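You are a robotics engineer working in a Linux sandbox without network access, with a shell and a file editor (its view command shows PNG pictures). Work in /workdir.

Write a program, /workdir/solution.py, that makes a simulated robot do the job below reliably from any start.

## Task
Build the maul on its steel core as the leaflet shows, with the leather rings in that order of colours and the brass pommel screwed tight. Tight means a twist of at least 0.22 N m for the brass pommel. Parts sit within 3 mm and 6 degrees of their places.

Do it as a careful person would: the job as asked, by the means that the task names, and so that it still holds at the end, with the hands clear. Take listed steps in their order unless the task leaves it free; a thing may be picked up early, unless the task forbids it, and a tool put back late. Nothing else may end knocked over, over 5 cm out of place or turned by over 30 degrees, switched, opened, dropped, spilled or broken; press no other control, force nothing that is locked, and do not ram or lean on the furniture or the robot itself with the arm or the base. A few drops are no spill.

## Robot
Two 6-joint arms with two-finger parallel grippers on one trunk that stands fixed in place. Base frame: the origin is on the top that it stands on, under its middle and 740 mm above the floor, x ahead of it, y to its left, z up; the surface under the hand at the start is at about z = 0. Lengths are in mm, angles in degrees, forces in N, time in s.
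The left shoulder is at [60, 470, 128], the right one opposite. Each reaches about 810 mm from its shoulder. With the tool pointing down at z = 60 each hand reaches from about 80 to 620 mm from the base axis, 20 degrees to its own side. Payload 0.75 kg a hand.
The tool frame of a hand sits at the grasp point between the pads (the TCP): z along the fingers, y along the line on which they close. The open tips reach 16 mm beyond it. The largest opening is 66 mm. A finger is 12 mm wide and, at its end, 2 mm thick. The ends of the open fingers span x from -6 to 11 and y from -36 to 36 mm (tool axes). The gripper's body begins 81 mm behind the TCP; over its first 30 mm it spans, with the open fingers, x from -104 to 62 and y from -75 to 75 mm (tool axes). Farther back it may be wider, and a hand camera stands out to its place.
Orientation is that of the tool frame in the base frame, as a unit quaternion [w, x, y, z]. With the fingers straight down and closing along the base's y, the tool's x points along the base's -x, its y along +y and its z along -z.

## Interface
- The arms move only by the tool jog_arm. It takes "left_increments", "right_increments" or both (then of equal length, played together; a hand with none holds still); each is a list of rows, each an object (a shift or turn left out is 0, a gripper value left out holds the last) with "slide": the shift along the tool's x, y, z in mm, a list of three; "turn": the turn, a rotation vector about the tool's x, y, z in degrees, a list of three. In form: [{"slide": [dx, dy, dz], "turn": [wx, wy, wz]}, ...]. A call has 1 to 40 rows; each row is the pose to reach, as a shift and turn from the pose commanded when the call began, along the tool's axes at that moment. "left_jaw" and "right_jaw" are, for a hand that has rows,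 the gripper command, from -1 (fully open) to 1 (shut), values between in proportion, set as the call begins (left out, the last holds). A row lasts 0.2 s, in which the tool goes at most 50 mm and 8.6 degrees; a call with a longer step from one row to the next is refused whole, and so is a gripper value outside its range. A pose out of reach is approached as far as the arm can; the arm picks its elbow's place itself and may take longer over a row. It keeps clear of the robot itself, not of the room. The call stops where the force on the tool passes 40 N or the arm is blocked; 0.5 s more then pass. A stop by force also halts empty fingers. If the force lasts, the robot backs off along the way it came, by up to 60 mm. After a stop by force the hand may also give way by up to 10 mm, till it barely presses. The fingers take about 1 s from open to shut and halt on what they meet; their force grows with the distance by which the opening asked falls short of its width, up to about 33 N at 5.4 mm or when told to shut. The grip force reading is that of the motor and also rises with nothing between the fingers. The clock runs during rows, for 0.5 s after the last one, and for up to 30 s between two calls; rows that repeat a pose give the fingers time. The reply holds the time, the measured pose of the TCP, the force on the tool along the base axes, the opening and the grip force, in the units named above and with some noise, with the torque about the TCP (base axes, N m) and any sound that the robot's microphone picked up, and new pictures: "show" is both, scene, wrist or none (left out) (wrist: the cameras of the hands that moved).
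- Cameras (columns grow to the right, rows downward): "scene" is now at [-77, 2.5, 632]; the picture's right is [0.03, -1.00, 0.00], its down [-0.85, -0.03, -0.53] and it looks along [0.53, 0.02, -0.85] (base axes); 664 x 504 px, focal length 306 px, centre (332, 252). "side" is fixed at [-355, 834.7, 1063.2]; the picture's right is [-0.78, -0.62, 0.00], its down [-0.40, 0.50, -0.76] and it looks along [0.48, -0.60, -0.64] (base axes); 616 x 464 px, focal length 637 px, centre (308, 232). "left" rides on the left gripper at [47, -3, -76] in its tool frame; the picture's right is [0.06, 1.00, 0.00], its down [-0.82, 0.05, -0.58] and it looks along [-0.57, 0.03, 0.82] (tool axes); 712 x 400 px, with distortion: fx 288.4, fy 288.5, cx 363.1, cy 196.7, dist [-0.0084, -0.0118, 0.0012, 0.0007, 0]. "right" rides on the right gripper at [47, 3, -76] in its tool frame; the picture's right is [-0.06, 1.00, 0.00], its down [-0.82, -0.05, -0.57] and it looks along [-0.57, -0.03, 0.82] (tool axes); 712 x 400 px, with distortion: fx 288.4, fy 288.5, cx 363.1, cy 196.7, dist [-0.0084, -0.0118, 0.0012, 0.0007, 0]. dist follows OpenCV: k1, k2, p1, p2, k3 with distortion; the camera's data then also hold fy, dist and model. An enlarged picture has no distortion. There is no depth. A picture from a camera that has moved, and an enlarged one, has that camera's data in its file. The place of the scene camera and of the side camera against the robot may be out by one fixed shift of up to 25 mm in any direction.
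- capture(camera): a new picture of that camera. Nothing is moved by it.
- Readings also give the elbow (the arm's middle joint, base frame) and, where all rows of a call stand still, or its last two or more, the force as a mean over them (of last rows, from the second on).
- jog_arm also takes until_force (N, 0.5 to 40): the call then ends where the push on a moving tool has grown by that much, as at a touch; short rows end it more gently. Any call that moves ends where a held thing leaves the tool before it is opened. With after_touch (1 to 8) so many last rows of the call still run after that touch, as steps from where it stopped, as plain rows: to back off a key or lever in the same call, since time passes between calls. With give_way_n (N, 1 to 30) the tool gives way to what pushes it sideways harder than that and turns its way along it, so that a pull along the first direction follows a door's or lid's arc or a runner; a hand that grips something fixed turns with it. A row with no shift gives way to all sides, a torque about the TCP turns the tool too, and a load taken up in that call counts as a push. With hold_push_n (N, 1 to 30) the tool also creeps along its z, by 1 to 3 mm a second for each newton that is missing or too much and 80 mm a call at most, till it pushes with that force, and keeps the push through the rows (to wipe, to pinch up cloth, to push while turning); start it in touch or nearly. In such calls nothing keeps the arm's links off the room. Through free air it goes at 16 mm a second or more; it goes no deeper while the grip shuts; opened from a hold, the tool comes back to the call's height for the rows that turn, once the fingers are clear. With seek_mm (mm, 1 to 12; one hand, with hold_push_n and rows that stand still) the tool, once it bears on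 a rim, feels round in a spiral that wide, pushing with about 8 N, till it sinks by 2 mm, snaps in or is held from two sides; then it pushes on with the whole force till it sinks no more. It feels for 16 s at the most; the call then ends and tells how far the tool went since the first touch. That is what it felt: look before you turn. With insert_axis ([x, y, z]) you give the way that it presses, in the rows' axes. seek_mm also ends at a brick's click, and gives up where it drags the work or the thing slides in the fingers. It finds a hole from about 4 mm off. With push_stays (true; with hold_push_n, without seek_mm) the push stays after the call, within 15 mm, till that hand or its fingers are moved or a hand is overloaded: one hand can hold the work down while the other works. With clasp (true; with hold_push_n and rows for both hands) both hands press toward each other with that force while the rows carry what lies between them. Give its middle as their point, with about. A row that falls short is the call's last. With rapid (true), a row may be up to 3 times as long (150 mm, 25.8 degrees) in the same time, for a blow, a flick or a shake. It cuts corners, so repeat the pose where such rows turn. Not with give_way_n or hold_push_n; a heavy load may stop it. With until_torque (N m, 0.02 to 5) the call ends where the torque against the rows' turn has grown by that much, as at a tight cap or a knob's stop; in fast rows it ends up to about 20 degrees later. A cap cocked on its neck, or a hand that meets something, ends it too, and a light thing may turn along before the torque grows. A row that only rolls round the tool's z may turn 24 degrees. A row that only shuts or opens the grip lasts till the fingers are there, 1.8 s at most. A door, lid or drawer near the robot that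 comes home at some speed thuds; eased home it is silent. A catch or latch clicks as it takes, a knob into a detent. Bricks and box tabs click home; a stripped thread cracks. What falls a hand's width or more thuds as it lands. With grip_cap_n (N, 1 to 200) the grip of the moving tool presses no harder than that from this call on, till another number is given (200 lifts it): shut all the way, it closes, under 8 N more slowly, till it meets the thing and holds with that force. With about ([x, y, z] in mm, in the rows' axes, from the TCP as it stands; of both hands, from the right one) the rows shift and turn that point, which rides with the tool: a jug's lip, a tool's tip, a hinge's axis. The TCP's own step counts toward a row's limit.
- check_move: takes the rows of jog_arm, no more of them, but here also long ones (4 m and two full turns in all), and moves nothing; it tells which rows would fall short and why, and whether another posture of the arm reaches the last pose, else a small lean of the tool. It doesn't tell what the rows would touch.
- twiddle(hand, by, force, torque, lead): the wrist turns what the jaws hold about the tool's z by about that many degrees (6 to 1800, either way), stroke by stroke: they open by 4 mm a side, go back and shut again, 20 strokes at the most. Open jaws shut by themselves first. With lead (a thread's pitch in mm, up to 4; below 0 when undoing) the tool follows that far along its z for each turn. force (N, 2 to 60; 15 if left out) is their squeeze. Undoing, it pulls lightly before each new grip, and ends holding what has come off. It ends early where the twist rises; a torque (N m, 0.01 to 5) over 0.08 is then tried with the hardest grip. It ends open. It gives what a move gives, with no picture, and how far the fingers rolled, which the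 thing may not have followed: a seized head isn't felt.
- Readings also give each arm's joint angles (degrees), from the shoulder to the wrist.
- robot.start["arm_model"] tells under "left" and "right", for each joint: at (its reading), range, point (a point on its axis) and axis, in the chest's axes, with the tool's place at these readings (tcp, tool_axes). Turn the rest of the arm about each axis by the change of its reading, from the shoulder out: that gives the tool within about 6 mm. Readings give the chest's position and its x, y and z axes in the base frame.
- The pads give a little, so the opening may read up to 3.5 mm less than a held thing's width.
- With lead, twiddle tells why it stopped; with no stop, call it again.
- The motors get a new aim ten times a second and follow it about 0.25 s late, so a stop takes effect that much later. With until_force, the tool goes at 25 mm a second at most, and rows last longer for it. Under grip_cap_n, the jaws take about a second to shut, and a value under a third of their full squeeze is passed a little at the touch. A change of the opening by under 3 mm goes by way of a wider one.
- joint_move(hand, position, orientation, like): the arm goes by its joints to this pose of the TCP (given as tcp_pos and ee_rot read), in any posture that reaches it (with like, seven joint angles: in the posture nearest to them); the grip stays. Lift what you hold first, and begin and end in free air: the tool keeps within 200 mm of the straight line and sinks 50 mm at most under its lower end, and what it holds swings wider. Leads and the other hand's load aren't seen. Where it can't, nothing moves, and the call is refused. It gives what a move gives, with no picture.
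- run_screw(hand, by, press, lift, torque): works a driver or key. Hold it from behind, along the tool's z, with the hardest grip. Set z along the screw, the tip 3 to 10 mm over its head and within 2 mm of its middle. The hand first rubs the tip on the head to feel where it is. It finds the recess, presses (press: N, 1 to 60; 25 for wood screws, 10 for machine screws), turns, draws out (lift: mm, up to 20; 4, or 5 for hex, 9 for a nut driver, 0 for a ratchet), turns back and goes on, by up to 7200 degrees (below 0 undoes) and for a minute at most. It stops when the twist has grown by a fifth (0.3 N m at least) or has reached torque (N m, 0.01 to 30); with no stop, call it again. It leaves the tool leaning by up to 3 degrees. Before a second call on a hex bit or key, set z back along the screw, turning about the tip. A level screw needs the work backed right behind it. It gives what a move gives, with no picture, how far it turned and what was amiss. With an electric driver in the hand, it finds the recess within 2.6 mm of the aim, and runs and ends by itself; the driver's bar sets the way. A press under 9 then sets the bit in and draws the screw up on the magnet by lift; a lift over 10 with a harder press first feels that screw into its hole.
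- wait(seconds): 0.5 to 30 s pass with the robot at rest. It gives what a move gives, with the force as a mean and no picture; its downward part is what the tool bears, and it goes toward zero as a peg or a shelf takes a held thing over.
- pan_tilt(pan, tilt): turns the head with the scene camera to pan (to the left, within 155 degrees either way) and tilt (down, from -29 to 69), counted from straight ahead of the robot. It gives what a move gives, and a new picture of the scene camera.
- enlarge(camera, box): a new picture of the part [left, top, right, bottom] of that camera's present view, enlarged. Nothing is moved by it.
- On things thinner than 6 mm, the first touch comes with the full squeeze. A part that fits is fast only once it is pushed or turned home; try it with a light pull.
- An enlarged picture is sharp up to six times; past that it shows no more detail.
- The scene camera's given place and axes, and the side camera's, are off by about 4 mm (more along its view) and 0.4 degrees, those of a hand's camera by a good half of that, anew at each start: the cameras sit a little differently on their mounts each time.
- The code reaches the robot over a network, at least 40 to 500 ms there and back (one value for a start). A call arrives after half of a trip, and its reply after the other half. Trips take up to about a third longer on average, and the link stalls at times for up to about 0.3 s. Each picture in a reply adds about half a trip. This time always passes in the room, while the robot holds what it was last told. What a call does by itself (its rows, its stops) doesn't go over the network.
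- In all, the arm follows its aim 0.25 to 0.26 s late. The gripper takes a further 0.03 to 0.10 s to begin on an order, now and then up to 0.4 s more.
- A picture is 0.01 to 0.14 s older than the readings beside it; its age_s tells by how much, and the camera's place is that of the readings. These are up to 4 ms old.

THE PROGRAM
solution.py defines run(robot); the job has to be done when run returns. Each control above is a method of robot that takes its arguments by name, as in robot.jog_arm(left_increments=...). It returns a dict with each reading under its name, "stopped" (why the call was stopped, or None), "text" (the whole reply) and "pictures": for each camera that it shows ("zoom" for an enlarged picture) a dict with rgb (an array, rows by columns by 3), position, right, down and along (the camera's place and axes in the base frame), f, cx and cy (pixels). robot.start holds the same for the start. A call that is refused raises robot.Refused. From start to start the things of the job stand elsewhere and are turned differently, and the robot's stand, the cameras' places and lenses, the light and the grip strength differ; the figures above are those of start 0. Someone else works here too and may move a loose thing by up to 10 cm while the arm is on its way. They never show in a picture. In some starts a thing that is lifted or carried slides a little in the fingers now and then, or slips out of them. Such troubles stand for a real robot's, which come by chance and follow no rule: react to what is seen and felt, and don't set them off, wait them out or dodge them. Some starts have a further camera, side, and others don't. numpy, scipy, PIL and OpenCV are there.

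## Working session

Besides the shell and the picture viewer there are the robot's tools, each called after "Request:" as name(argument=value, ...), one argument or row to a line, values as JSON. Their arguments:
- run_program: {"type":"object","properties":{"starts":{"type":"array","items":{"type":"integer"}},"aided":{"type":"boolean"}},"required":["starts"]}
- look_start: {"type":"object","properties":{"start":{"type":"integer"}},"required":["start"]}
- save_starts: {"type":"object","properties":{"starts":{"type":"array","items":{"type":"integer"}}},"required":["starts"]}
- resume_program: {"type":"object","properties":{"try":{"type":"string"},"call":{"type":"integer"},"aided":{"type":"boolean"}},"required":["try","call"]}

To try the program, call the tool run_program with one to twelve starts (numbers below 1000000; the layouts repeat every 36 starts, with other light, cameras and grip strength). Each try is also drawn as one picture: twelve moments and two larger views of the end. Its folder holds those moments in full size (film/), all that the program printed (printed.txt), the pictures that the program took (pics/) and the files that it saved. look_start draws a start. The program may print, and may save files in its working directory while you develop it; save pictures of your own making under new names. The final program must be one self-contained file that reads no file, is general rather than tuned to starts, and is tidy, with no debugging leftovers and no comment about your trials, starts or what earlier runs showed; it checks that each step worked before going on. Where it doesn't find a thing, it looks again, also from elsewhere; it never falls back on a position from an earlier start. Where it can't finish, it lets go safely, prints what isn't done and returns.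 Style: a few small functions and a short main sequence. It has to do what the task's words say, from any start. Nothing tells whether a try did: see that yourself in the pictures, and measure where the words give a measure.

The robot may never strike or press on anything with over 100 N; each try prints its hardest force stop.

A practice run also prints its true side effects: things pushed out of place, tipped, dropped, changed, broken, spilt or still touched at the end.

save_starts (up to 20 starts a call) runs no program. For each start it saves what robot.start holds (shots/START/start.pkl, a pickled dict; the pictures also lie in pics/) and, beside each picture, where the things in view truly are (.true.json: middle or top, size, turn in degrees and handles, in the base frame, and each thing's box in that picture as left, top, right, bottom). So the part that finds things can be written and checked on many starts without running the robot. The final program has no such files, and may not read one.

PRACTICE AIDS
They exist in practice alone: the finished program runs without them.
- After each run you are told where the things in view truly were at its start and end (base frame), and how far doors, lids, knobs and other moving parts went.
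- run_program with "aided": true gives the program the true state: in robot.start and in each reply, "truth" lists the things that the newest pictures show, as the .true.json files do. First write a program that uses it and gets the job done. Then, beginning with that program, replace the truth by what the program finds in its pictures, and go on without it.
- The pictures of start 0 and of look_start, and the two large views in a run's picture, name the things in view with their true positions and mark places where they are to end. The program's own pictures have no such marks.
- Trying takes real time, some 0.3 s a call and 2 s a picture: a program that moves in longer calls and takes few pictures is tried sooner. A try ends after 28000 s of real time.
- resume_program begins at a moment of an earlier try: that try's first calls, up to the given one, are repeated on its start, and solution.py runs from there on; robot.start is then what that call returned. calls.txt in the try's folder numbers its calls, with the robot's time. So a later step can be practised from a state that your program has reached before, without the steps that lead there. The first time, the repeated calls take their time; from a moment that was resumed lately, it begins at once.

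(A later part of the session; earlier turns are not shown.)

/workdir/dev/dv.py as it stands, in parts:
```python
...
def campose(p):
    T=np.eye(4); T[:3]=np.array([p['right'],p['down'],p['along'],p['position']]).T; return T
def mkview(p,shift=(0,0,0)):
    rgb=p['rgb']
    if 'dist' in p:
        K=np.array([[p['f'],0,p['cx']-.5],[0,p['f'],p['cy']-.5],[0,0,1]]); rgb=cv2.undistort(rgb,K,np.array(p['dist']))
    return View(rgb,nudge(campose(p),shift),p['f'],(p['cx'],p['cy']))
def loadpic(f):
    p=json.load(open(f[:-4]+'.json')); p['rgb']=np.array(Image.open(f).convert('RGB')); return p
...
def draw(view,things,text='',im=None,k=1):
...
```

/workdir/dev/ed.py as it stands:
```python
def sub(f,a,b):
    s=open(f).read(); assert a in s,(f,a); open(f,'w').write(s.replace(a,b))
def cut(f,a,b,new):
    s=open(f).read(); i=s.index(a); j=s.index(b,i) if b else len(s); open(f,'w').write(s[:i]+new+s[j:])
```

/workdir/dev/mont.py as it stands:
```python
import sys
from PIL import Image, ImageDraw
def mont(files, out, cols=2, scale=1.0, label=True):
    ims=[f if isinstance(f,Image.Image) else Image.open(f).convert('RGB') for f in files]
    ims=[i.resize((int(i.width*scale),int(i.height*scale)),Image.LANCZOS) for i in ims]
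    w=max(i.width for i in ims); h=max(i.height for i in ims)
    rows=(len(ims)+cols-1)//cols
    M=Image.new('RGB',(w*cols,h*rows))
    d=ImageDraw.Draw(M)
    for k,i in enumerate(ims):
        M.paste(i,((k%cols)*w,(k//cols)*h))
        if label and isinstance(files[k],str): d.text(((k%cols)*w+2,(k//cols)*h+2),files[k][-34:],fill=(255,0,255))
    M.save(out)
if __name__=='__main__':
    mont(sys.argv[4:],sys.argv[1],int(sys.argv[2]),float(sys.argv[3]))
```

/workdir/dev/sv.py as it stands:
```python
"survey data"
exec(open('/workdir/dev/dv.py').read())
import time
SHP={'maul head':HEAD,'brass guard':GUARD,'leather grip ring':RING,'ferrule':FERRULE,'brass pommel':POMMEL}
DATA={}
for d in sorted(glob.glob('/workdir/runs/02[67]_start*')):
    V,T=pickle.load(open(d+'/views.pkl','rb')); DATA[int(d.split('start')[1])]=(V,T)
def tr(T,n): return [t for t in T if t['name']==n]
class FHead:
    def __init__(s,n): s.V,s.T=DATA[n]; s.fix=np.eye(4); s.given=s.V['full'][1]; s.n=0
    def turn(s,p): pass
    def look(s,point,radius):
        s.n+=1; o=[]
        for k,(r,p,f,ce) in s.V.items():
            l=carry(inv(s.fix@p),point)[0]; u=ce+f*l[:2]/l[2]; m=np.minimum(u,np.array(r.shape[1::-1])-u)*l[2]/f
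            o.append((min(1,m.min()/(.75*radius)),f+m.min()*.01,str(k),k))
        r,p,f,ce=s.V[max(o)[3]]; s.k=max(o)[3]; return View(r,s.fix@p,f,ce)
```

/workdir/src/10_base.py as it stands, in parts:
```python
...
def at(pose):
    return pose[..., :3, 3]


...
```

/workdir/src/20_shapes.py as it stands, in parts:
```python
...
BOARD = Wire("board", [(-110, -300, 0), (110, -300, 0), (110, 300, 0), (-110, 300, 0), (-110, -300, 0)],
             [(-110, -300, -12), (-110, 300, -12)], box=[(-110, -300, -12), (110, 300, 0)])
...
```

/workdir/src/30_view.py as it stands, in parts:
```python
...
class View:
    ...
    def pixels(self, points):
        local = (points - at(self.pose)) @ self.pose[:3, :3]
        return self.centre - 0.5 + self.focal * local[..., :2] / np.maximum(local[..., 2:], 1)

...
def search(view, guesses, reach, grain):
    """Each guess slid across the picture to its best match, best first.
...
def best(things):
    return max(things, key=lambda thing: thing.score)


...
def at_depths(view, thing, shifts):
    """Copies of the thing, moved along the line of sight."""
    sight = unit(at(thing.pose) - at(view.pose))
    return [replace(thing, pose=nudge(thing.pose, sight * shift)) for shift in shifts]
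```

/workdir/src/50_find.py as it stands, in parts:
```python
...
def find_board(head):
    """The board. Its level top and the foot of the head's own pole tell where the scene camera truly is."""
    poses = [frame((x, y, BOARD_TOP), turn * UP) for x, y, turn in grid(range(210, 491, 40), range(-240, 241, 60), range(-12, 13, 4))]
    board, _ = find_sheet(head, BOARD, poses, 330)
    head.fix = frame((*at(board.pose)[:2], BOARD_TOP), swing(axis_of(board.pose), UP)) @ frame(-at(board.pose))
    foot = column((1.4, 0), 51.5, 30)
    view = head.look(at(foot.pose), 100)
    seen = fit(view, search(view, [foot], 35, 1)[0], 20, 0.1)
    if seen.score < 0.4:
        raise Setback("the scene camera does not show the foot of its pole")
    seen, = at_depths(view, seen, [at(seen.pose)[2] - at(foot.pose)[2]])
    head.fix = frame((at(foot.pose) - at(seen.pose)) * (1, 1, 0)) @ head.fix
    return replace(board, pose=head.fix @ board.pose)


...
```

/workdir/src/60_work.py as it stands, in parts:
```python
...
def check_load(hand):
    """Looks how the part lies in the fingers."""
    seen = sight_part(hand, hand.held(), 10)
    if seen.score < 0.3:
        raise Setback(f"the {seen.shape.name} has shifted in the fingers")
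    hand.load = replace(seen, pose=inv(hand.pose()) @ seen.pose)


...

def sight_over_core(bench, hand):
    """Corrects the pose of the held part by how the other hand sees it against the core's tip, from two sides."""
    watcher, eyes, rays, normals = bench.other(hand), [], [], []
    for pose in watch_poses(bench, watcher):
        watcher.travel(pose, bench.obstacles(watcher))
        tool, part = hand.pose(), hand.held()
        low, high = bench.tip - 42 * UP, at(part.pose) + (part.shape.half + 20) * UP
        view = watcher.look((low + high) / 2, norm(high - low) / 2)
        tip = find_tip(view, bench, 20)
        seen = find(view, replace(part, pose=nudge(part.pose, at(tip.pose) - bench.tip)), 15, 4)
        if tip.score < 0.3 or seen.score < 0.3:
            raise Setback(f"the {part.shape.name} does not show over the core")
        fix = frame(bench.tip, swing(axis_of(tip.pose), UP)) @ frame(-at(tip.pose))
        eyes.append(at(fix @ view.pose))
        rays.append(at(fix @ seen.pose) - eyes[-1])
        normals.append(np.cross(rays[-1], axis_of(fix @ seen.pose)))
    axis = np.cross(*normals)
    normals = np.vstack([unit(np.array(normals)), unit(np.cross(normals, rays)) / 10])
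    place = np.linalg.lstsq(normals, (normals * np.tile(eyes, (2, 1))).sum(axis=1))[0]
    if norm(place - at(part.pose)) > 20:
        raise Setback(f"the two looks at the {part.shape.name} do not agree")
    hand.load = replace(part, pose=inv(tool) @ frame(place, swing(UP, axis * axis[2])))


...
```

```bash
cd /workdir && awk '($1>=355 && $1<=433)||$1>=520' runs/033_start4/log.txt | grep -v "grip right" | sed -e 's/sight_over_core/soc/; s/brass //; s/core tilt 0.*//' | cut -c1-170; cd runs; python3 ../dev/mont.py ../tmp/m.png 3 0.75 033_start2/pics/010_zoom.png 033_start2/pics/011_zoom.png 033_start2/pics/012_zoom.png
```

```text
 357  661.6   settle right True [-0.5  0.   0.8] 0.6
 360  664.5      d088 sight_part<check_load right pommel 0.62 exp [286.1 -89.4  59.9] off [-0.8 -1.2 -0.7] 1.2 true [284. -93.  59.] tilt 1 
 360  664.5   check_load [13.3 -0.5 16.5] [-33.1   0.7 -46.8]
 360  664.5   pick ok
 366  675.8   settle right True [-0.4 -1.2 -4.2] 1.7
 368  678.6      d089 find_tip<soc left tip 0.65 exp [361.  -42.5 231. ] off [-1.2 -2.8  0.6] 1.1  
 368  678.6      d090 soc<g left pommel 0.68 exp [360.7 -41.1 272.2] off [ 0.1 -4.3  0.4] 1.8 true [361. -42. 271.] tilt 0 
 370  685.3      d091 find_tip<soc left tip 0.61 exp [361.  -42.5 231. ] off [ 1.8 -1.7  0.6] 1.7  
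 370  685.3      d092 soc<g left pommel 0.59 exp [360.5 -41.7 272.1] off [ 4.6 -1.3 -0.3] 1.6 true [361. -43. 271.] tilt 0 
 370  685.3   soc [12.1 -1.2 19.4] [-32.1   1.5 -47.4] now [362.4 -39.9 270.2]
 373  691.1   settle right True [-0.   0.6 -0.8] 0.6
 375  692.7      d093 find_tip<soc left tip 0.58 exp [361.  -42.5 231. ] off [ 1.9 -1.7  0.4] 1.7  
 375  692.7      d094 soc<g left pommel 0.55 exp [360.8 -43.5 253. ] off [ 4.4 -4.6  2.2] 1.0 true [360. -46. 254.] tilt 1 
 377  699.3      d095 find_tip<soc left tip 0.65 exp [361.  -42.5 231. ] off [-1.3 -3.3  0.7] 1.2  
 377  699.3      d096 soc<g left pommel 0.67 exp [360.2 -43.9 253.9] off [-1.2 -5.   1.9] 0.8 true [359. -47. 255.] tilt 1 
 377  699.3   soc [11.8 -0.7 19.8] [-32.1   0.8 -47.4] now [360.7 -43.5 253.7]
 380  704.9   settle right True [-0.1  0.  -1.7] 0.1
 382  707.0      d097 sight_pommel<g left ferrule 0.59 exp [361.  -42.5 215. ] off [ -2.  -10.3   2.2] 5.1 true [360. -44. 215.] tilt 0 
 382  707.0      d098 sight_pommel<g left pommel 0.61 exp [361.  -42.5 239.2] off [-1.9 -6.3  3.4] 1.6 true [359. -46. 242.] tilt 1 
 382  707.0   sight_pommel 8 -> 9.9
 382  707.0   enter False [ 0.2  0.6 -1.3] [ 8.6 11.9  9.8]
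 386  714.5   settle right True [1.  0.4 1.5] 0.1
 387  714.5      d099 find_tip<soc left tip 0.69 exp [361.  -42.5 231. ] off [-1.2 -3.1  0.4] 1.3  
 387  714.5      d100 soc<g left pommel 0.68 exp [359.5 -42.9 266.6] off [-0.9 -6.5  2.2] 0.7 true [359. -46. 268.] tilt 0 
 389  720.9      d101 find_tip<soc left tip 0.58 exp [361.  -42.5 231. ] off [ 1.9 -1.5  0.2] 1.2  
 389  720.9      d102 soc<g left pommel 0.60 exp [359.8 -43.6 266.6] off [ 3.3 -3.7  1.8] 0.2 true [358. -47. 268.] tilt 0 
 389  720.9   soc [12.  -1.5 19.3] [-32.2   0.3 -47.4] now [360.3 -44.4 267. ]
 392  727.0   settle right True [-0.6  0.1  1.3] 0.4
 393  727.0      d103 find_tip<soc left tip 0.53 exp [361.  -42.5 231. ] off [ 1.9 -2.3  0.5] 1.9  
 393  727.0      d104 soc<g left pommel 0.59 exp [361.2 -43.2 250.9] off [ 3.4 -3.7  1.8] 0.3 true [360. -46. 252.] tilt 1 
 395  733.6      d105 find_tip<soc left tip 0.63 exp [361.  -42.5 231. ] off [-1.2 -3.   0.5] 1.2  
 395  733.6      d106 soc<g left pommel 0.68 exp [360.6 -43.  250.4] off [-1.6 -6.8  2. ] 0.4 true [359. -46. 251.] tilt 1 
 395  733.6   soc [11.5 -1.3 19.2] [-32.7   0.6 -47.1] now [361.1 -42.6 250.8]
 400  741.8   settle right False [1.2 0.7 0.5] 0.5
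 402  743.8      d107 sight_pommel<g left ferrule 0.60 exp [361.  -42.5 215. ] off [-3.2 -8.8  2.1] 4.8 true [360. -44. 215.] tilt 0 
 402  743.8      d108 sight_pommel<g left pommel 0.59 exp [361.  -42.5 239.2] off [-0.7 -7.1  3.7] 2.0 true [361. -47. 242.] tilt 2 
 402  743.8   sight_pommel 8 -> 9.9
 402  743.8   enter False [ 2.6 -0.7 -0.5] [10.1 12.8 11.1]
 406  751.0   settle right True [ 0.6 -0.1 -1.3] 0.1
 407  751.0      d109 find_tip<soc left tip 0.70 exp [361.  -42.5 231. ] off [-1.2 -2.9  0.5] 1.1  
 407  751.0      d110 soc<g left pommel 0.68 exp [359.9 -42.3 269.5] off [-1.9 -5.7  1.2] 1.2 true [358. -45. 270.] tilt 1 
 409  757.4      d111 find_tip<soc left tip 0.58 exp [361.  -42.5 231. ] off [ 1.8 -1.8  0.5] 1.6  
 409  757.4      d112 soc<g left pommel 0.60 exp [359.5 -42.5 267.6] off [ 2.7 -3.4  1.1] 0.7 true [358. -45. 268.] tilt 1 
 409  757.4   soc [11.6 -1.7 18.7] [-32.5   1.2 -47.2] now [359.8 -42.8 267.8]
 413  764.5   settle right True [0.3 0.2 1.5] 0.4
 414  764.5      d113 find_tip<soc left tip 0.55 exp [361.  -42.5 231. ] off [ 2.3 -2.   0.4] 2.0  
 414  764.5      d114 soc<g left pommel 0.56 exp [360.8 -42.7 250.6] off [ 4.1 -4.9  1.2] 1.1 true [359. -46. 251.] tilt 1 
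 416  771.0      d115 find_tip<soc left tip 0.66 exp [361.  -42.5 231. ] off [-1.3 -2.6  0.6] 1.1  
 416  771.0      d116 soc<g left pommel 0.67 exp [360.5 -42.6 250.8] off [-1.7 -5.5  0.9] 0.9 true [359. -46. 251.] tilt 1 
 416  771.0   soc [12.5 -1.5 18.7] [-32.5   0.9 -47.2] now [360.6 -43.2 250.1]
 418  775.5   settle right True [-0.2 -0.  -1.4] 0.3
 420  777.7      d117 sight_pommel<g left ferrule 0.57 exp [361.  -42.5 215. ] off [-2.1 -9.5  2.3] 5.1 true [361. -44. 215.] tilt 0 
 420  777.7      d118 sight_pommel<g left pommel 0.59 exp [361.  -42.5 239.2] off [-0.4 -4.6 -0. ] 0.5 true [361. -44. 239.] tilt 0 
 420  777.7   sight_pommel 8 -> 6.8
 420  777.7   enter True [ 1.3  1.  -4.5] [ 8.  11.9 14.1]
 421  781.6   thread [-0.9 -0.   6.7] [ -7.5 -18.1  -7.9]
 425  791.7   stand_back ok
 426  791.7      d119 shows_stacked<<genexpr> scene pommel 0.78 exp [361.  -42.5 231.2] off [-0.2  1.1  8.4] 0.4 true [360. -45. 238.] tilt 0 
 426  791.7   check_stack True 10 
 428  795.5      d120 sight_pommel<g right ferrule 0.22 exp [361.  -42.5 215. ] off [-3.8 -4.7 15.3] 1.0 true [360. -45. 215.] tilt 0 
 428  795.5      d121 sight_pommel<g right pommel 0.65 exp [361.  -42.5 237.2] off [-1.4 -0.7  1.7] 1.9 true [360. -45. 238.] tilt 0 
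 428  795.5   SETBACK in sight_pommel the pommel does not show on the core
 428  795.5   SETBACK in screw_down the pommel does not show on the core
 431  802.6   stand_back ok
 433  805.8      d122 sight_pommel<g right ferrule 0.28 exp [361.  -42.5 215. ] off [-4.6 -3.2 13.6] 1.8 true [360. -45. 215.] tilt 0 
 433  805.8      d123 sight_pommel<g right pommel 0.62 exp [361.  -42.5 237.2] off [-1.  -0.1  1.8] 1.3 true [360. -45. 238.] tilt 0 
 433  805.8   sight_pommel 6 -> -1.0
 433  805.8   learn_sag right [55. -0. 95. -0. 37. -1.] [ 0.1  2.  -0.6 -0.7 -0.6 -0.3]
 520 1068.7   swivel_to True -60.0 [0.32, 0.18, 0.41] [ -5.5 -18.7   0.4]
 522 1070.7      d138 sight_pommel<g right ferrule 0.42 exp [361.  -42.5 215. ] off [ 2.  -0.5 -1.4] 1.9 true [361. -45. 215.] tilt 0 
 522 1070.7      d139 sight_pommel<g right pommel 0.64 exp [361.  -42.5 231.4] off [ 0.1 -0.3 -0.6] 0.6 true [360. -45. 231.] tilt 0 
 522 1070.7   sight_pommel 0.2 -> 0.7
 523 1075.7   settle right True [-1.7 -0.2 -0.1] 0.2
 525 1081.7    STOP stopped in row 8 (right hand): the torque grew by the amount asked; the commanded pose is now the measured one ['right']
 525 1081.7   swivel_to False -60.0 [0.22, -0.28, -0.16] [-4.  -1.  -0.2]
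 530 1088.2   settle right True [ 1.2 -1.1  4.6] 0.6
 532 1095.5   swivel_to True -20.0 [0.09, 0.05, 0.6] [ -7.  -18.7  -0.2]
 534 1099.0   settle right True [-0.9 -0.9  1.3] 0.7
 536 1105.3   swivel_to True -20.0 [0.01, -0.01, 0.3] [ -4.5 -14.4  -0.2]
 538 1109.5   settle right True [-1.  -1.2 -0.2] 0.3
 540 1112.3    STOP stopped in row 3 (right hand): the torque grew by the amount asked; the commanded pose is now the measured one ['right']
 540 1112.3   swivel_to False -20.0 [0.12, -0.32, -0.24] [-10.9  -8.9  -3.9]
 542 1114.1      d140 sight_pommel<g right ferrule 0.49 exp [361.  -42.5 215. ] off [-1.7  0.8  0.2] 1.1 true [360. -45. 215.] tilt 0 
 542 1114.1      d141 sight_pommel<g right pommel 0.63 exp [361.  -42.5 231.2] off [-1.1  2.3 -0.3] 1.3 true [360. -45. 231.] tilt 0 
 542 1114.1   sight_pommel 0 -> -0.3
 542 1114.1   screw_down ok
 545 1121.0   stand_back ok
 545 1121.0 END real 3110 cpu 105
```

View /workdir/tmp/m.png

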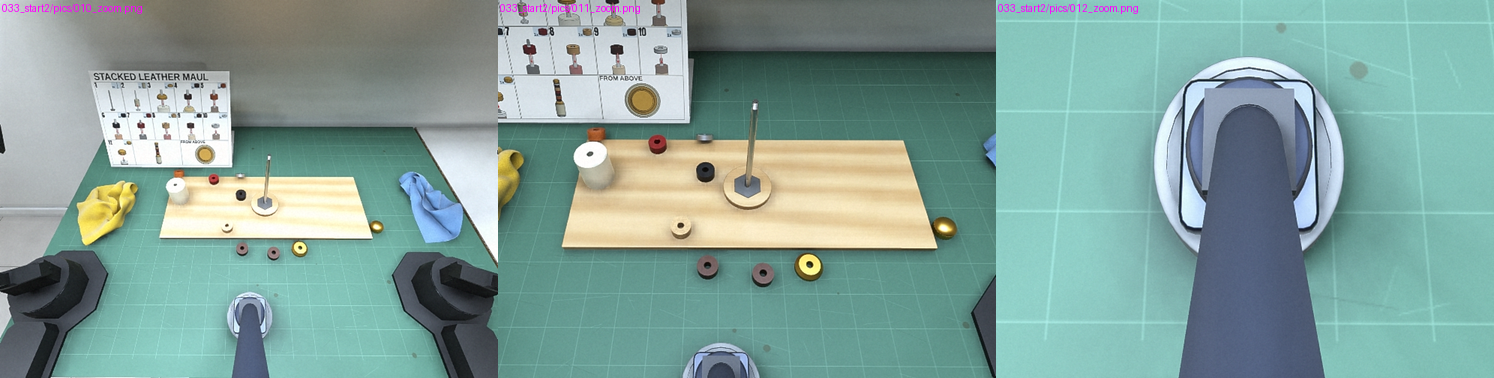

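```bash
cd /workdir/dev && cat > q4.py <<'EOF'
exec(open('sv.py').read())
import os
class RHead:
    def __init__(s,d):
        s.f=sorted(glob.glob(d+'/pics/*.png')); i=[k for k,f in enumerate(s.f) if 'scene' in f][1]; s.given=campose(loadpic(s.f[i])); s.i=i; s.fix=np.eye(4)
    def turn(s,p): pass
    def look(s,p,r):
        s.i+=1; v=mkview(loadpic(s.f[s.i])); v.pose=s.fix@v.pose; return v
f0=fit; ims=[]
def fit(v,t,*a):
    r=f0(v,t,*a)
    if t.shape is not BOARD: LAST.append((v,r))
    return r
H=[(d[-8:],RHead(d)) for d in sorted(glob.glob('../runs/033*'))]+[(n,FHead(n)) for n in DATA]
for n,h in H:
    LAST=[]
    try: b=find_board(h); p=at(b.pose)
    except Setback as e: p=e
    v,r=max(LAST,key=lambda a:a[1].score); print(n,p,round(r.score,2),at(r.pose)); u=v.pixels(at(r.pose)); k=70*v.focal/600; ims.append(draw(v,[r]).crop((*(u-k),*(u+k))).resize((260,260)))
mont(ims,'../tmp/m.png',6)
EOF
python3 q4.py
```

```text
3_start0 [310.  -44.5  12. ] 0.71 [  4.4 -12.7  22.2]
_start17 [310.6  56.1  12. ] 0.72 [-9.1 13.  20.7]
3_start2 the scene camera does not show the foot of its pole 0.38 [12.3 -1.8 43.9]
3_start3 [360.8   4.9  12. ] 0.73 [-15.6   9.7  21.8]
3_start4 [361.  -42.5  12. ] 0.75 [ -6.5 -16.9  22. ]
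3_start9 [310.5  55.5  12. ] 0.63 [-16.6  -6.4  21.8]
17 [310.  56.  12.] 0.72 [-9.  13.1 22.3]
0 [309.8 -44.8  12. ] 0.64 [  4.8 -12.7  23.1]
12 [310.9  54.5  12. ] 0.41 [13.4  2.3 30.2]
15 [360.2   3.9  12. ] 0.67 [-4.1 16.9 22. ]
18 [310.7  52.4  12. ] 0.67 [ -9.5 -21.2  23.8]
19 [310.2 -46.5  12. ] 0.66 [15.4 15.9 21.6]
4 [360.7 -42.7  12. ] 0.65 [ -6.1 -16.9  20.8]
46 [360.6 -45.9  12. ] 0.65 [-0.4 13.7 19.8]
5 [359.5 -46.6  12. ] 0.78 [11.2  5.1 25.8]
7 [309.5   4.4  12. ] 0.73 [19.3  9.2 22.2]
9 [310.3  55.1  12. ] 0.56 [-16.8  -6.1  22.3]
```

View /workdir/tmp/m.png

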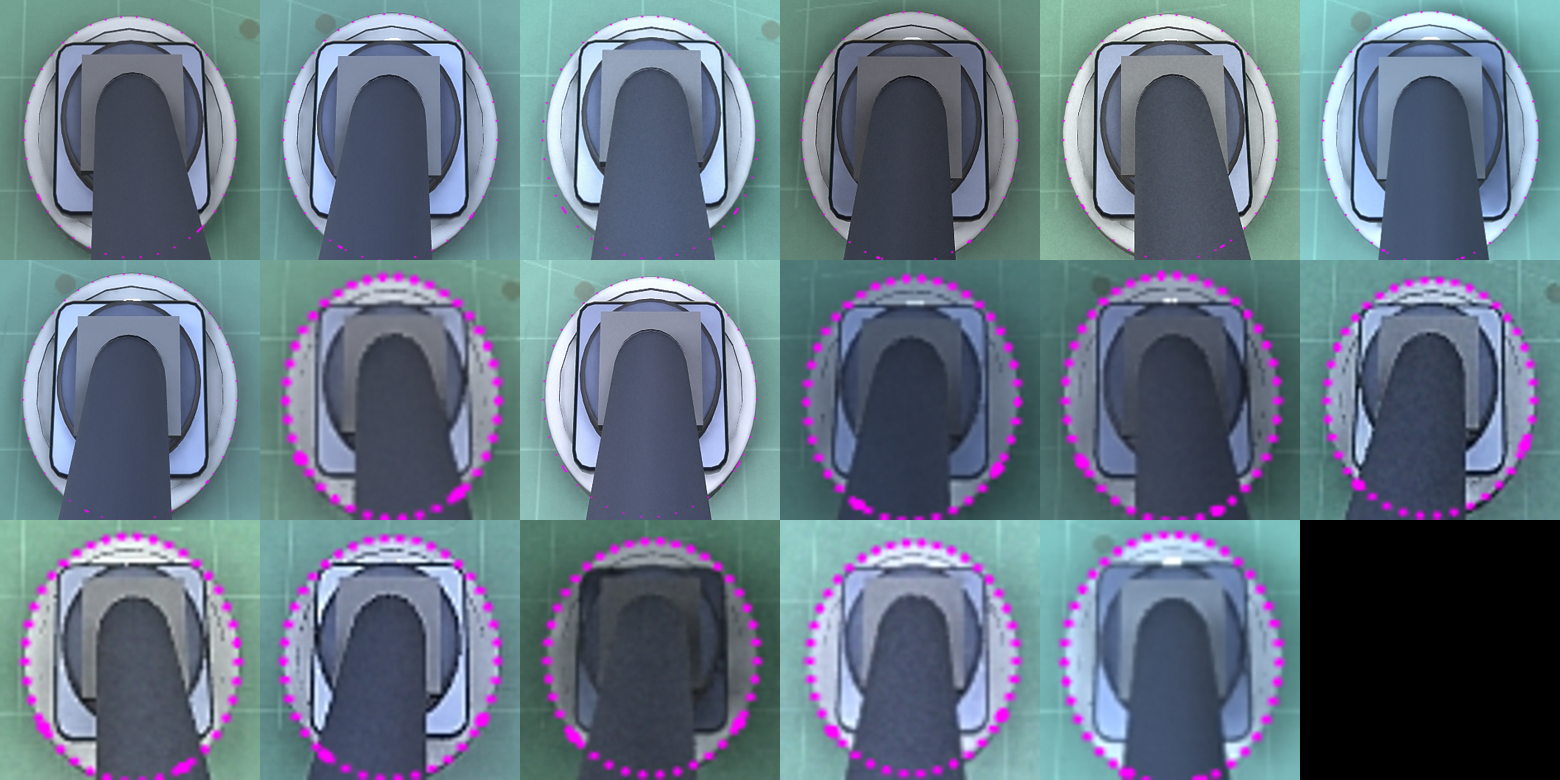

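```bash
cd /workdir && python3 - <<'EOF'
exec(open('dev/ed.py').read())
f='src/50_find.py'
sub(f,'51.5, 30)','50.8, 30)')
sub(f,'seen = fit(view, search(view, [foot], 35, 1)[0], 20, 0.1)','seen = best(fit(view, match, (20, 20, 3), 0.1, 4) for match in search(view, at_depths(view, foot, range(-20, 21, 5)), 35, 1))')
sub(f,'if seen.score < 0.4:','if seen.score < 0.3:')
EOF
cd dev; python3 q4.py
```

```text
3_start0 [310.  -44.5  12. ] 0.67 [  3.3 -12.5  30.9]
_start17 [310.6  56.1  12. ] 0.68 [-9.9 12.8 28.9]
3_start2 [309.8 -46.2  12. ] 0.8 [16.2 -2.1 30.4]
3_start3 [360.8   4.9  12. ] 0.69 [-16.4   9.6  31. ]
3_start4 [361.  -42.5  12. ] 0.68 [ -7.5 -16.7  31.5]
3_start9 [310.6  55.5  12. ] 0.56 [-17.5  -6.3  30.7]
17 [310.  56.  12.] 0.69 [-9.9 12.9 31.1]
0 [310.  -44.6  12. ] 0.59 [  3.6 -12.7  31.9]
12 [310.1  54.9  12. ] 0.79 [14.2  2.  30.1]
15 [360.2   3.7  12. ] 0.65 [-5.5 16.9 35.4]
18 [310.5  52.5  12. ] 0.64 [-10.7 -21.   37.3]
19 [310.1 -46.3  12. ] 0.63 [15.1 15.6 24.2]
4 [360.7 -42.4  12. ] 0.62 [ -7.5 -16.9  33.5]
46 [360.2 -46.1  12. ] 0.63 [-1.6 13.5 33.4]
5 [359.5 -46.7  12. ] 0.76 [ 9.8  5.  36.4]
7 [309.4   4.4  12. ] 0.71 [18.2  9.1 31.1]
9 [310.2  55.1  12. ] 0.51 [-18.   -6.   37.2]
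```

```bash
cd /workdir && wc -l src/*.py && cat src/10_base.py src/20_shapes.py
```

```text
   86 src/10_base.py
  112 src/20_shapes.py
  131 src/30_view.py
   26 src/40_arm.py
  261 src/42_hand.py
  233 src/50_find.py
  350 src/60_work.py
   51 src/90_main.py
 1250 total
"""Builds the stacked leather maul on its steel core.

The head camera reads the leaflet and finds the parts. A hand takes each part,
centres it over the core with two cameras and slides it down. The pommel is
screwed on in strokes round the core. Lengths are in mm, angles in degrees.
"""
import itertools
from contextlib import suppress
from dataclasses import dataclass, replace

import cv2
import numpy as np
from scipy.ndimage import median_filter
from scipy.optimize import linear_sum_assignment
from scipy.spatial.transform import Rotation

norm, inv = np.linalg.norm, np.linalg.inv
UP = np.array([0.0, 0.0, 1.0])


class Setback(Exception):
    """A step did not work out."""


# ---------------------------------------------------------------- geometry

def unit(v):
    return v / (norm(v, axis=-1, keepdims=True) + 1e-12)


def frame(place=(0, 0, 0), turn=(0, 0, 0)):
    """4 x 4 poses from places and rotation vectors."""
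    place, turn = np.broadcast_arrays(np.asarray(place, float), np.asarray(turn, float))
    pose = np.tile(np.eye(4), place.shape[:-1] + (1, 1))
    turns = Rotation.from_rotvec(np.radians(turn).reshape(-1, 3))
    pose[..., :3, :3] = turns.as_matrix().reshape(turn.shape + (3,))
    pose[..., :3, 3] = place
    return pose


def spin(axis, angle):
    return frame(turn=np.multiply.outer(angle, np.eye(3)["xyz".index(axis)]))


def at(pose):
    return pose[..., :3, 3]


def axis_of(pose):
    return pose[..., :3, 2]


def turn_of(pose):
    return Rotation.from_matrix(pose[..., :3, :3]).as_rotvec(degrees=True)


def carry(pose, points):
    """Points given in the pose's axes, in base axes."""
    return points @ np.swapaxes(pose[..., :3, :3], -1, -2) + at(pose)[..., None, :]


def nudge(pose, shift=(0, 0, 0), turn=(0, 0, 0)):
    """The pose turned about its own origin and shifted, both in base axes."""
    return frame(at(pose) + shift, turn) @ frame(-at(pose)) @ pose


def between(start, goal, shares):
    return nudge(start, np.outer(shares, at(goal) - at(start)), np.outer(shares, turn_of(goal @ inv(start))))


def swing(a, b):
    """The shortest turn from direction a to direction b."""
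    normal = np.cross(a, b)
    return unit(normal) * np.degrees(np.arctan2(norm(normal), a @ b))


def tilt_between(a, b):
    return norm(swing(axis_of(a), axis_of(b)))


def bearing(v):
    return np.degrees(np.arctan2(v[..., 1], v[..., 0]))


def grid(*ranges):
    return np.array(list(itertools.product(*ranges)), float)


# ------------------------------------------------------------------ shapes

class Turned:
    """A round part: its profile as (radius, height) from below, its bore, and which corners show no edge."""

    def __init__(self, name, profile, bores=(0, 0), either_way=False, smooth=()):
        self.name, self.bores, self.either_way, self.smooth = name, bores, either_way, smooth
        self.profile = np.array(profile, float)
        self.radius, self.half = self.profile.max(axis=0)
        sides = np.diff(self.profile, axis=0)
        self.normals = np.vstack([(0, -1), unit(sides[:, ::-1] * (1, -1)), (0, 1)])
        self.corners = carry(spin("z", np.arange(0, 360, 20)), np.insert(self.profile, 1, 0, axis=1)).reshape(-1, 3)

    def edges(self, eye, count):
        """Points and directions of the edges seen from eye, in the part's axes."""
        angle = (np.arange(count) + 0.5) * 2 * np.pi / count
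        out = np.c_[np.cos(angle), np.sin(angle), 0 * angle]
        along = out[:, [1, 0, 2]] * (-1, 1, 0)
        corners = np.vstack([self.profile[:1], self.profile])
        level = (self.normals * (corners - (0, eye[2]))).sum(axis=1)
        facing = np.outer(self.normals[:, 0], out @ eye) > level[:, None]
        found, size = [], max(self.radius, 10)
        for i, (r, z) in enumerate(self.profile):
            seen = facing[i] ^ facing[i + 1] if i in self.smooth else facing[i] | facing[i + 1]
            seen &= np.diff(np.arange(count + 1) * r // size) > 0
            if i or self.bores[0]:
                found.append((r * out[seen] + z * UP, along[seen]))
        for end in (0, -1):
            if self.bores[end] and facing[end, 0]:
                found.append((self.bores[end] * out[::2] + self.profile[end, 1] * UP, along[::2]))
        for i, (low, high) in enumerate(zip(self.profile, self.profile[1:]), 1):
            cosine = level[i] / (self.normals[i, 0] * norm(eye[:2]) + 1e-9)
            steps = round(norm(high - low) * count / (5 * size))
            if abs(cosine) < 1 and steps:
                for a in np.arctan2(eye[1], eye[0]) + np.arccos(cosine) * np.array([-1, 1]):
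                    plane = np.array([(np.cos(a), np.sin(a), 0), UP])
                    found.append(line(low @ plane, high @ plane, steps))
        return [np.vstack(column) for column in zip(*found)]

    def distance(self, points):
        beside = np.hypot(points[..., 0], points[..., 1]) - self.radius
        beyond = np.maximum(points[..., 2] - self.half, self.profile[0, 1] - points[..., 2])
        return np.where((beside > 0) & (beyond > 0), np.hypot(beside, beyond), np.maximum(beside, beyond))


class Wire:
    """A thing known by its straight edges, given as chains of corners."""

    def __init__(self, name, *chains, box=()):
        self.name, self.box, self.corners = name, np.array(box), grid(*zip(*box))
        self.lines = [pair for chain in chains for pair in itertools.pairwise(np.array(chain, float))]

    def edges(self, eye, count):
        return [np.vstack(column) for column in zip(*(line(a, b, count // 2) for a, b in self.lines))]

    def distance(self, points):
        return np.maximum(self.box[0] - points, points - self.box[1]).max(axis=-1)


class Pile:
    """Round shapes on one axis, each given with its height and with how densely its edges count."""

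    def __init__(self, *layers):
        self.layers = layers

    def edges(self, eye, count):
        found = [(*shape.edges(eye - z * UP, count * density), z) for shape, z, density in self.layers]
        return np.vstack([points + z * UP for points, _, z in found]), np.vstack([ways for _, ways, _ in found])


def line(a, b, count):
    share = (np.arange(count)[:, None] + 0.5) / count
    return a + share * (b - a), np.tile(unit(b - a), (count, 1))


@dataclass(eq=False)
class Thing:
    shape: object
    pose: np.ndarray
    score: float = 0.0
    evidence: float = 0.0
    colour: np.ndarray = None
    doubt: np.ndarray = None


HEAD = Turned("head", [(25, -35), (27, -33), (27, 33), (25, 35)], (5.7, 5.7), True)
GUARD = Turned("brass guard", [(22, -7), (22, 1), (16.5, 7)], (6, 6))
RING = Turned("leather ring", [(16.5, -8.5), (16.5, 8.5)], (5.6, 5.6), True)
FERRULE = Turned("ferrule", [(16.3, -5), (17, -4.3), (17, 4.3), (16.3, 5)], (5.8, 5.8), True, (0, 3))
POMMEL = Turned("brass pommel", [(16.2, -11.2), (18.1, -9.1), (18.1, 3), (16, 7.1), (7.4, 11.2)], (4.5, 0), smooth=(3, 4))
FINGER_EDGES = [(12, 44.5, -4), (7, 39.3, 16)], [(7, 33.2, 16), (-2, 33.2, 16), (-10, 35.7, -4)]
FINGERS = Wire("fingertips", *(np.multiply(chain, (1, side, 1)) for chain in FINGER_EDGES for side in (-1, 1)))
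BOARD = Wire("board", [(-110, -300, 0), (110, -300, 0), (110, 300, 0), (-110, 300, 0), (-110, -300, 0)],
             [(-110, -300, -12), (-110, 300, -12)], box=[(-110, -300, -12), (110, 300, 0)])
LEAFLET = Wire("leaflet", [(-210, 0, 0), (210, 0, 0), (210, 300, 0), (-210, 300, 0), (-210, 0, 0)],
               box=[(-210, -10, -150), (210, 300, 0)])
HAND_BOXES = [Wire("gripper", box=[(-40, -77, -240), (64, 77, -70)]),
              Wire("motor", box=[(-112, -24, -145), (0, 24, -85)]),
              Wire("fingers", box=[(-15, -45, -70), (20, 45, 16)])]
BOARD_TOP, SEAT, TIP_HEIGHT = 12, 24, 231


def core_end(length):
    """So much of the core's upper end."""
    profile = [(r, z) for r, z in ((5, -17.8), (3.9, -13.8), (3.9, -2.3), (3, 0)) if z > 1 - length]
    return Turned("core", [(profile[0][0], -length)] + profile, smooth=range(len(profile) - 2))


def column(place, radius, top):
    return Thing(Turned("column", [(radius, -top), (radius, 0)]), frame((place[0], place[1], top)))
```

```bash
cd /workdir && cat src/30_view.py src/40_arm.py
```

```text
# ------------------------------------------------------------------ seeing

class View:
    """A picture, the pose of its camera and its colour gradients."""

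    def __init__(self, rgb, pose, focal, centre):
        self.rgb, self.pose, self.focal, self.centre = rgb, pose, focal, np.asarray(centre)
        self.size = np.array(rgb.shape[1::-1])
        tone = cv2.GaussianBlur(rgb.astype(np.float32), (0, 0), 0.9)
        self.slopes = [cv2.Sobel(tone, -1, *way) / 8 for way in ((1, 0), (0, 1))]
        self.light = cv2.blur(tone, (5, 5)) + 40

    def shrunk(self, factor):
        rgb = cv2.resize(self.rgb, None, fx=factor, fy=factor, interpolation=cv2.INTER_AREA)
        return View(rgb, self.pose, self.focal * factor, self.centre * factor)

    def depth(self, points):
        return (points - at(self.pose)) @ axis_of(self.pose)

    def pixels(self, points):
        local = (points - at(self.pose)) @ self.pose[:3, :3]
        return self.centre - 0.5 + self.focal * local[..., :2] / np.maximum(local[..., 2:], 1)

    def colours(self, points):
        return sample(self.rgb, self.pixels(points))

    def outline(self, thing, count=60):
        """The thing's edge points in this picture, their pixels and their normals there."""
        points, ways = thing.shape.edges(carry(inv(thing.pose), at(self.pose))[0], count)
        points, ahead = carry(thing.pose, points), carry(thing.pose, points + 0.1 * ways)
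        pixels = self.pixels(points)
        normals = unit(self.pixels(ahead) - pixels)[:, ::-1] * (-1, 1)
        return points, pixels, normals

    def covered(self, things, grown=0):
        """Which pixels the things cover, with a margin of so many mm."""
        mask = np.zeros(self.rgb.shape[:2], np.uint8)
        for thing in things:
            hull = cv2.convexHull(np.clip(self.pixels(carry(thing.pose, thing.shape.corners)), -1e4, 1e4).astype(np.int32))
            margin = abs(grown) * self.focal / max(self.depth(at(thing.pose)), 100)
            cv2.fillConvexPoly(mask, hull, 1)
            cv2.polylines(mask, [hull], True, int(grown >= 0), int(2 * margin) + 1)
        return mask > 0

    def without(self, things):
        """This view, blind to all edges where it shows the things."""
        self.slopes = [slope * ~self.covered(things, 2)[..., None] for slope in self.slopes]
        return self

    def contrast(self, pixels, normals, light):
        """From 0 to 1, how clear an edge crosses each pixel square to its normal."""
        du, dv = (sample(slope, pixels) / light for slope in self.slopes)
        nu, nv = normals[..., :1].astype(np.float32), normals[..., 1:].astype(np.float32)
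        excess = np.maximum(norm(du * nu + dv * nv, axis=-1) - 1.5 * norm(du * nv - dv * nu, axis=-1), 0)
        return excess / (excess + 0.015)


def sample(image, pixels):
    grid = pixels.astype(np.float32).reshape(len(pixels), -1, 2)
    return cv2.remap(image, grid, None, cv2.INTER_LINEAR).reshape(*pixels.shape[:-1], -1)


def search(view, guesses, reach, grain):
    """Each guess slid across the picture to its best match, best first.

    reach is how far it may slide and grain the size of a step, both in mm.
    """
    depth = view.depth(at(guesses[0].pose))
    view = view.shrunk(min(1, depth / view.focal / grain))
    span = int(reach * view.focal / depth) + 1
    grid = np.dstack(np.meshgrid(*map(np.arange, view.size)))
    angles = np.arange(12) * np.pi / 12
    maps = np.array([np.pad(view.contrast(grid, np.array([np.cos(a), np.sin(a)]), 2 * view.light), 2 * span + 1) for a in angles])
    windows = np.lib.stride_tricks.sliding_window_view(maps, (2 * span + 1,) * 2, axis=(1, 2))
    found = []
    for guess in guesses:
        _, pixels, normals = view.outline(guess, 32)
        u, v = np.clip(np.round(pixels) + span + 1, 0, view.size + 2 * span + 1).astype(int).T
        scores = windows[np.round(bearing(normals) / 15).astype(int) % 12, v, u].mean(axis=0)
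        _, score, _, best = cv2.minMaxLoc(scores)
        shift = view.pose[:3, :2] @ (np.array(best) - span) * view.depth(at(guess.pose)) / view.focal
        found.append(replace(guess, pose=nudge(guess.pose, shift), score=score))
    return sorted(found, key=lambda thing: -thing.score)


def edge_offsets(view, thing, reach):
    """For each edge point: its pixel's rates with the pose, the offset to the nearest edge, and a weight."""
    points, pixels, normals = view.outline(thing)
    steps = np.linspace(-reach, reach, 25)
    light = np.maximum(sample(view.light, pixels[:, None]), 40)
    contrast = view.contrast(pixels[:, None] + steps[:, None] * normals[:, None], normals[:, None], light)
    peaks = contrast[:, 1:-1] * (contrast[:, 1:-1] >= np.maximum(contrast[:, 2:], contrast[:, :-2]))
    peaks *= np.exp(-0.7 * (steps[1:-1] / reach) ** 2)
    offsets = steps[1 + peaks.argmax(axis=1)]
    moves = [*np.eye(3), *(np.radians(np.cross(a, points - at(thing.pose))) for a in np.eye(3))]
    rates = np.array([((view.pixels(points + 0.01 * m) - pixels) * normals).sum(axis=1) * 100 for m in moves]).T
    inside = ((pixels > 0) & (pixels < view.size)).all(axis=1)
    return rates[inside], offsets[inside], peaks.max(axis=1)[inside]


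def fit(view, thing, place_doubt, turn_doubt, first_reach=8):
    """The thing moved until its outline lies on the edges in the view, which are at first sought within so many pixels."""
    stiffness, total = 3 / np.r_[np.ones(3) * place_doubt, np.ones(3) * turn_doubt] ** 2, np.zeros(6)
    for reach in (*np.geomspace(first_reach, 2, 5), 2):
        rates, offsets, weights = edge_offsets(view, thing, reach)
        step = np.zeros(6)
        for spread in reach / np.array([1.5, 2, 3]):
            trust = weights / (1 + ((offsets - rates @ step) / spread) ** 2) ** 2
            doubt = inv(rates.T * trust @ rates + np.diag(stiffness))
            step = doubt @ (rates.T * trust @ offsets - stiffness * total)
        total += step
        score = weights[abs(offsets - rates @ step) < 1.2].sum() / max(len(weights), 40)
        thing = replace(thing, pose=nudge(thing.pose, step[:3], step[3:]), score=score, doubt=3 * doubt)
    return thing


def best(things):
    return max(things, key=lambda thing: thing.score)


def as_far_as(view, thing, point):
    """The thing, moved along the line of sight until it is as far away as the point."""
    return at_depths(view, thing, [norm(point - at(view.pose)) - norm(at(thing.pose) - at(view.pose))])[0]


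def at_depths(view, thing, shifts):
    """Copies of the thing, moved along the line of sight."""
    sight = unit(at(thing.pose) - at(view.pose))
    return [replace(thing, pose=nudge(thing.pose, sight * shift)) for shift in shifts]


# -------------------------------------------------------------------- arms

UPPER_ARM, FOREARM, WRIST_TO_TCP, ELBOW_KINK = 305.9, 300.0, 199.75, 11.23


def arm_pose(shoulder, joints):
    """The tool's pose at these joint angles."""
    q = np.moveaxis(joints, -1, 0)
    return (frame(shoulder) @ spin("z", q[0]) @ spin("y", q[1] + ELBOW_KINK) @ frame(UPPER_ARM * UP)
            @ spin("y", q[2] - ELBOW_KINK) @ frame(FOREARM * UP)
            @ spin("z", q[3]) @ spin("y", q[4]) @ spin("z", q[5]) @ frame(WRIST_TO_TCP * UP))


def arm_joints(shoulder, pose):
    """The joint angles for this tool pose, elbow up; beyond its reach the arm is straight."""
    wrist = at(pose) - WRIST_TO_TCP * axis_of(pose) - shoulder
    cosine = ((wrist ** 2).sum(axis=-1) - UPPER_ARM ** 2 - FOREARM ** 2) / (2 * UPPER_ARM * FOREARM)
    bend = np.arccos(np.clip(cosine, -1, 1))
    lean = (np.arctan2(norm(wrist[..., :2], axis=-1), wrist[..., 2])
            - np.arctan2(FOREARM * np.sin(bend), UPPER_ARM + FOREARM * np.cos(bend)))
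    rest = inv(spin("z", bearing(wrist)) @ spin("y", np.degrees(lean + bend))) @ pose
    return np.stack([bearing(wrist), np.degrees(lean) - ELBOW_KINK, np.degrees(bend) + ELBOW_KINK,
                     bearing(axis_of(rest)), np.degrees(np.arccos(np.clip(rest[..., 2, 2], -1, 1))),
                     bearing(rest[..., 2, :2] * (-1, 1))], axis=-1)
```

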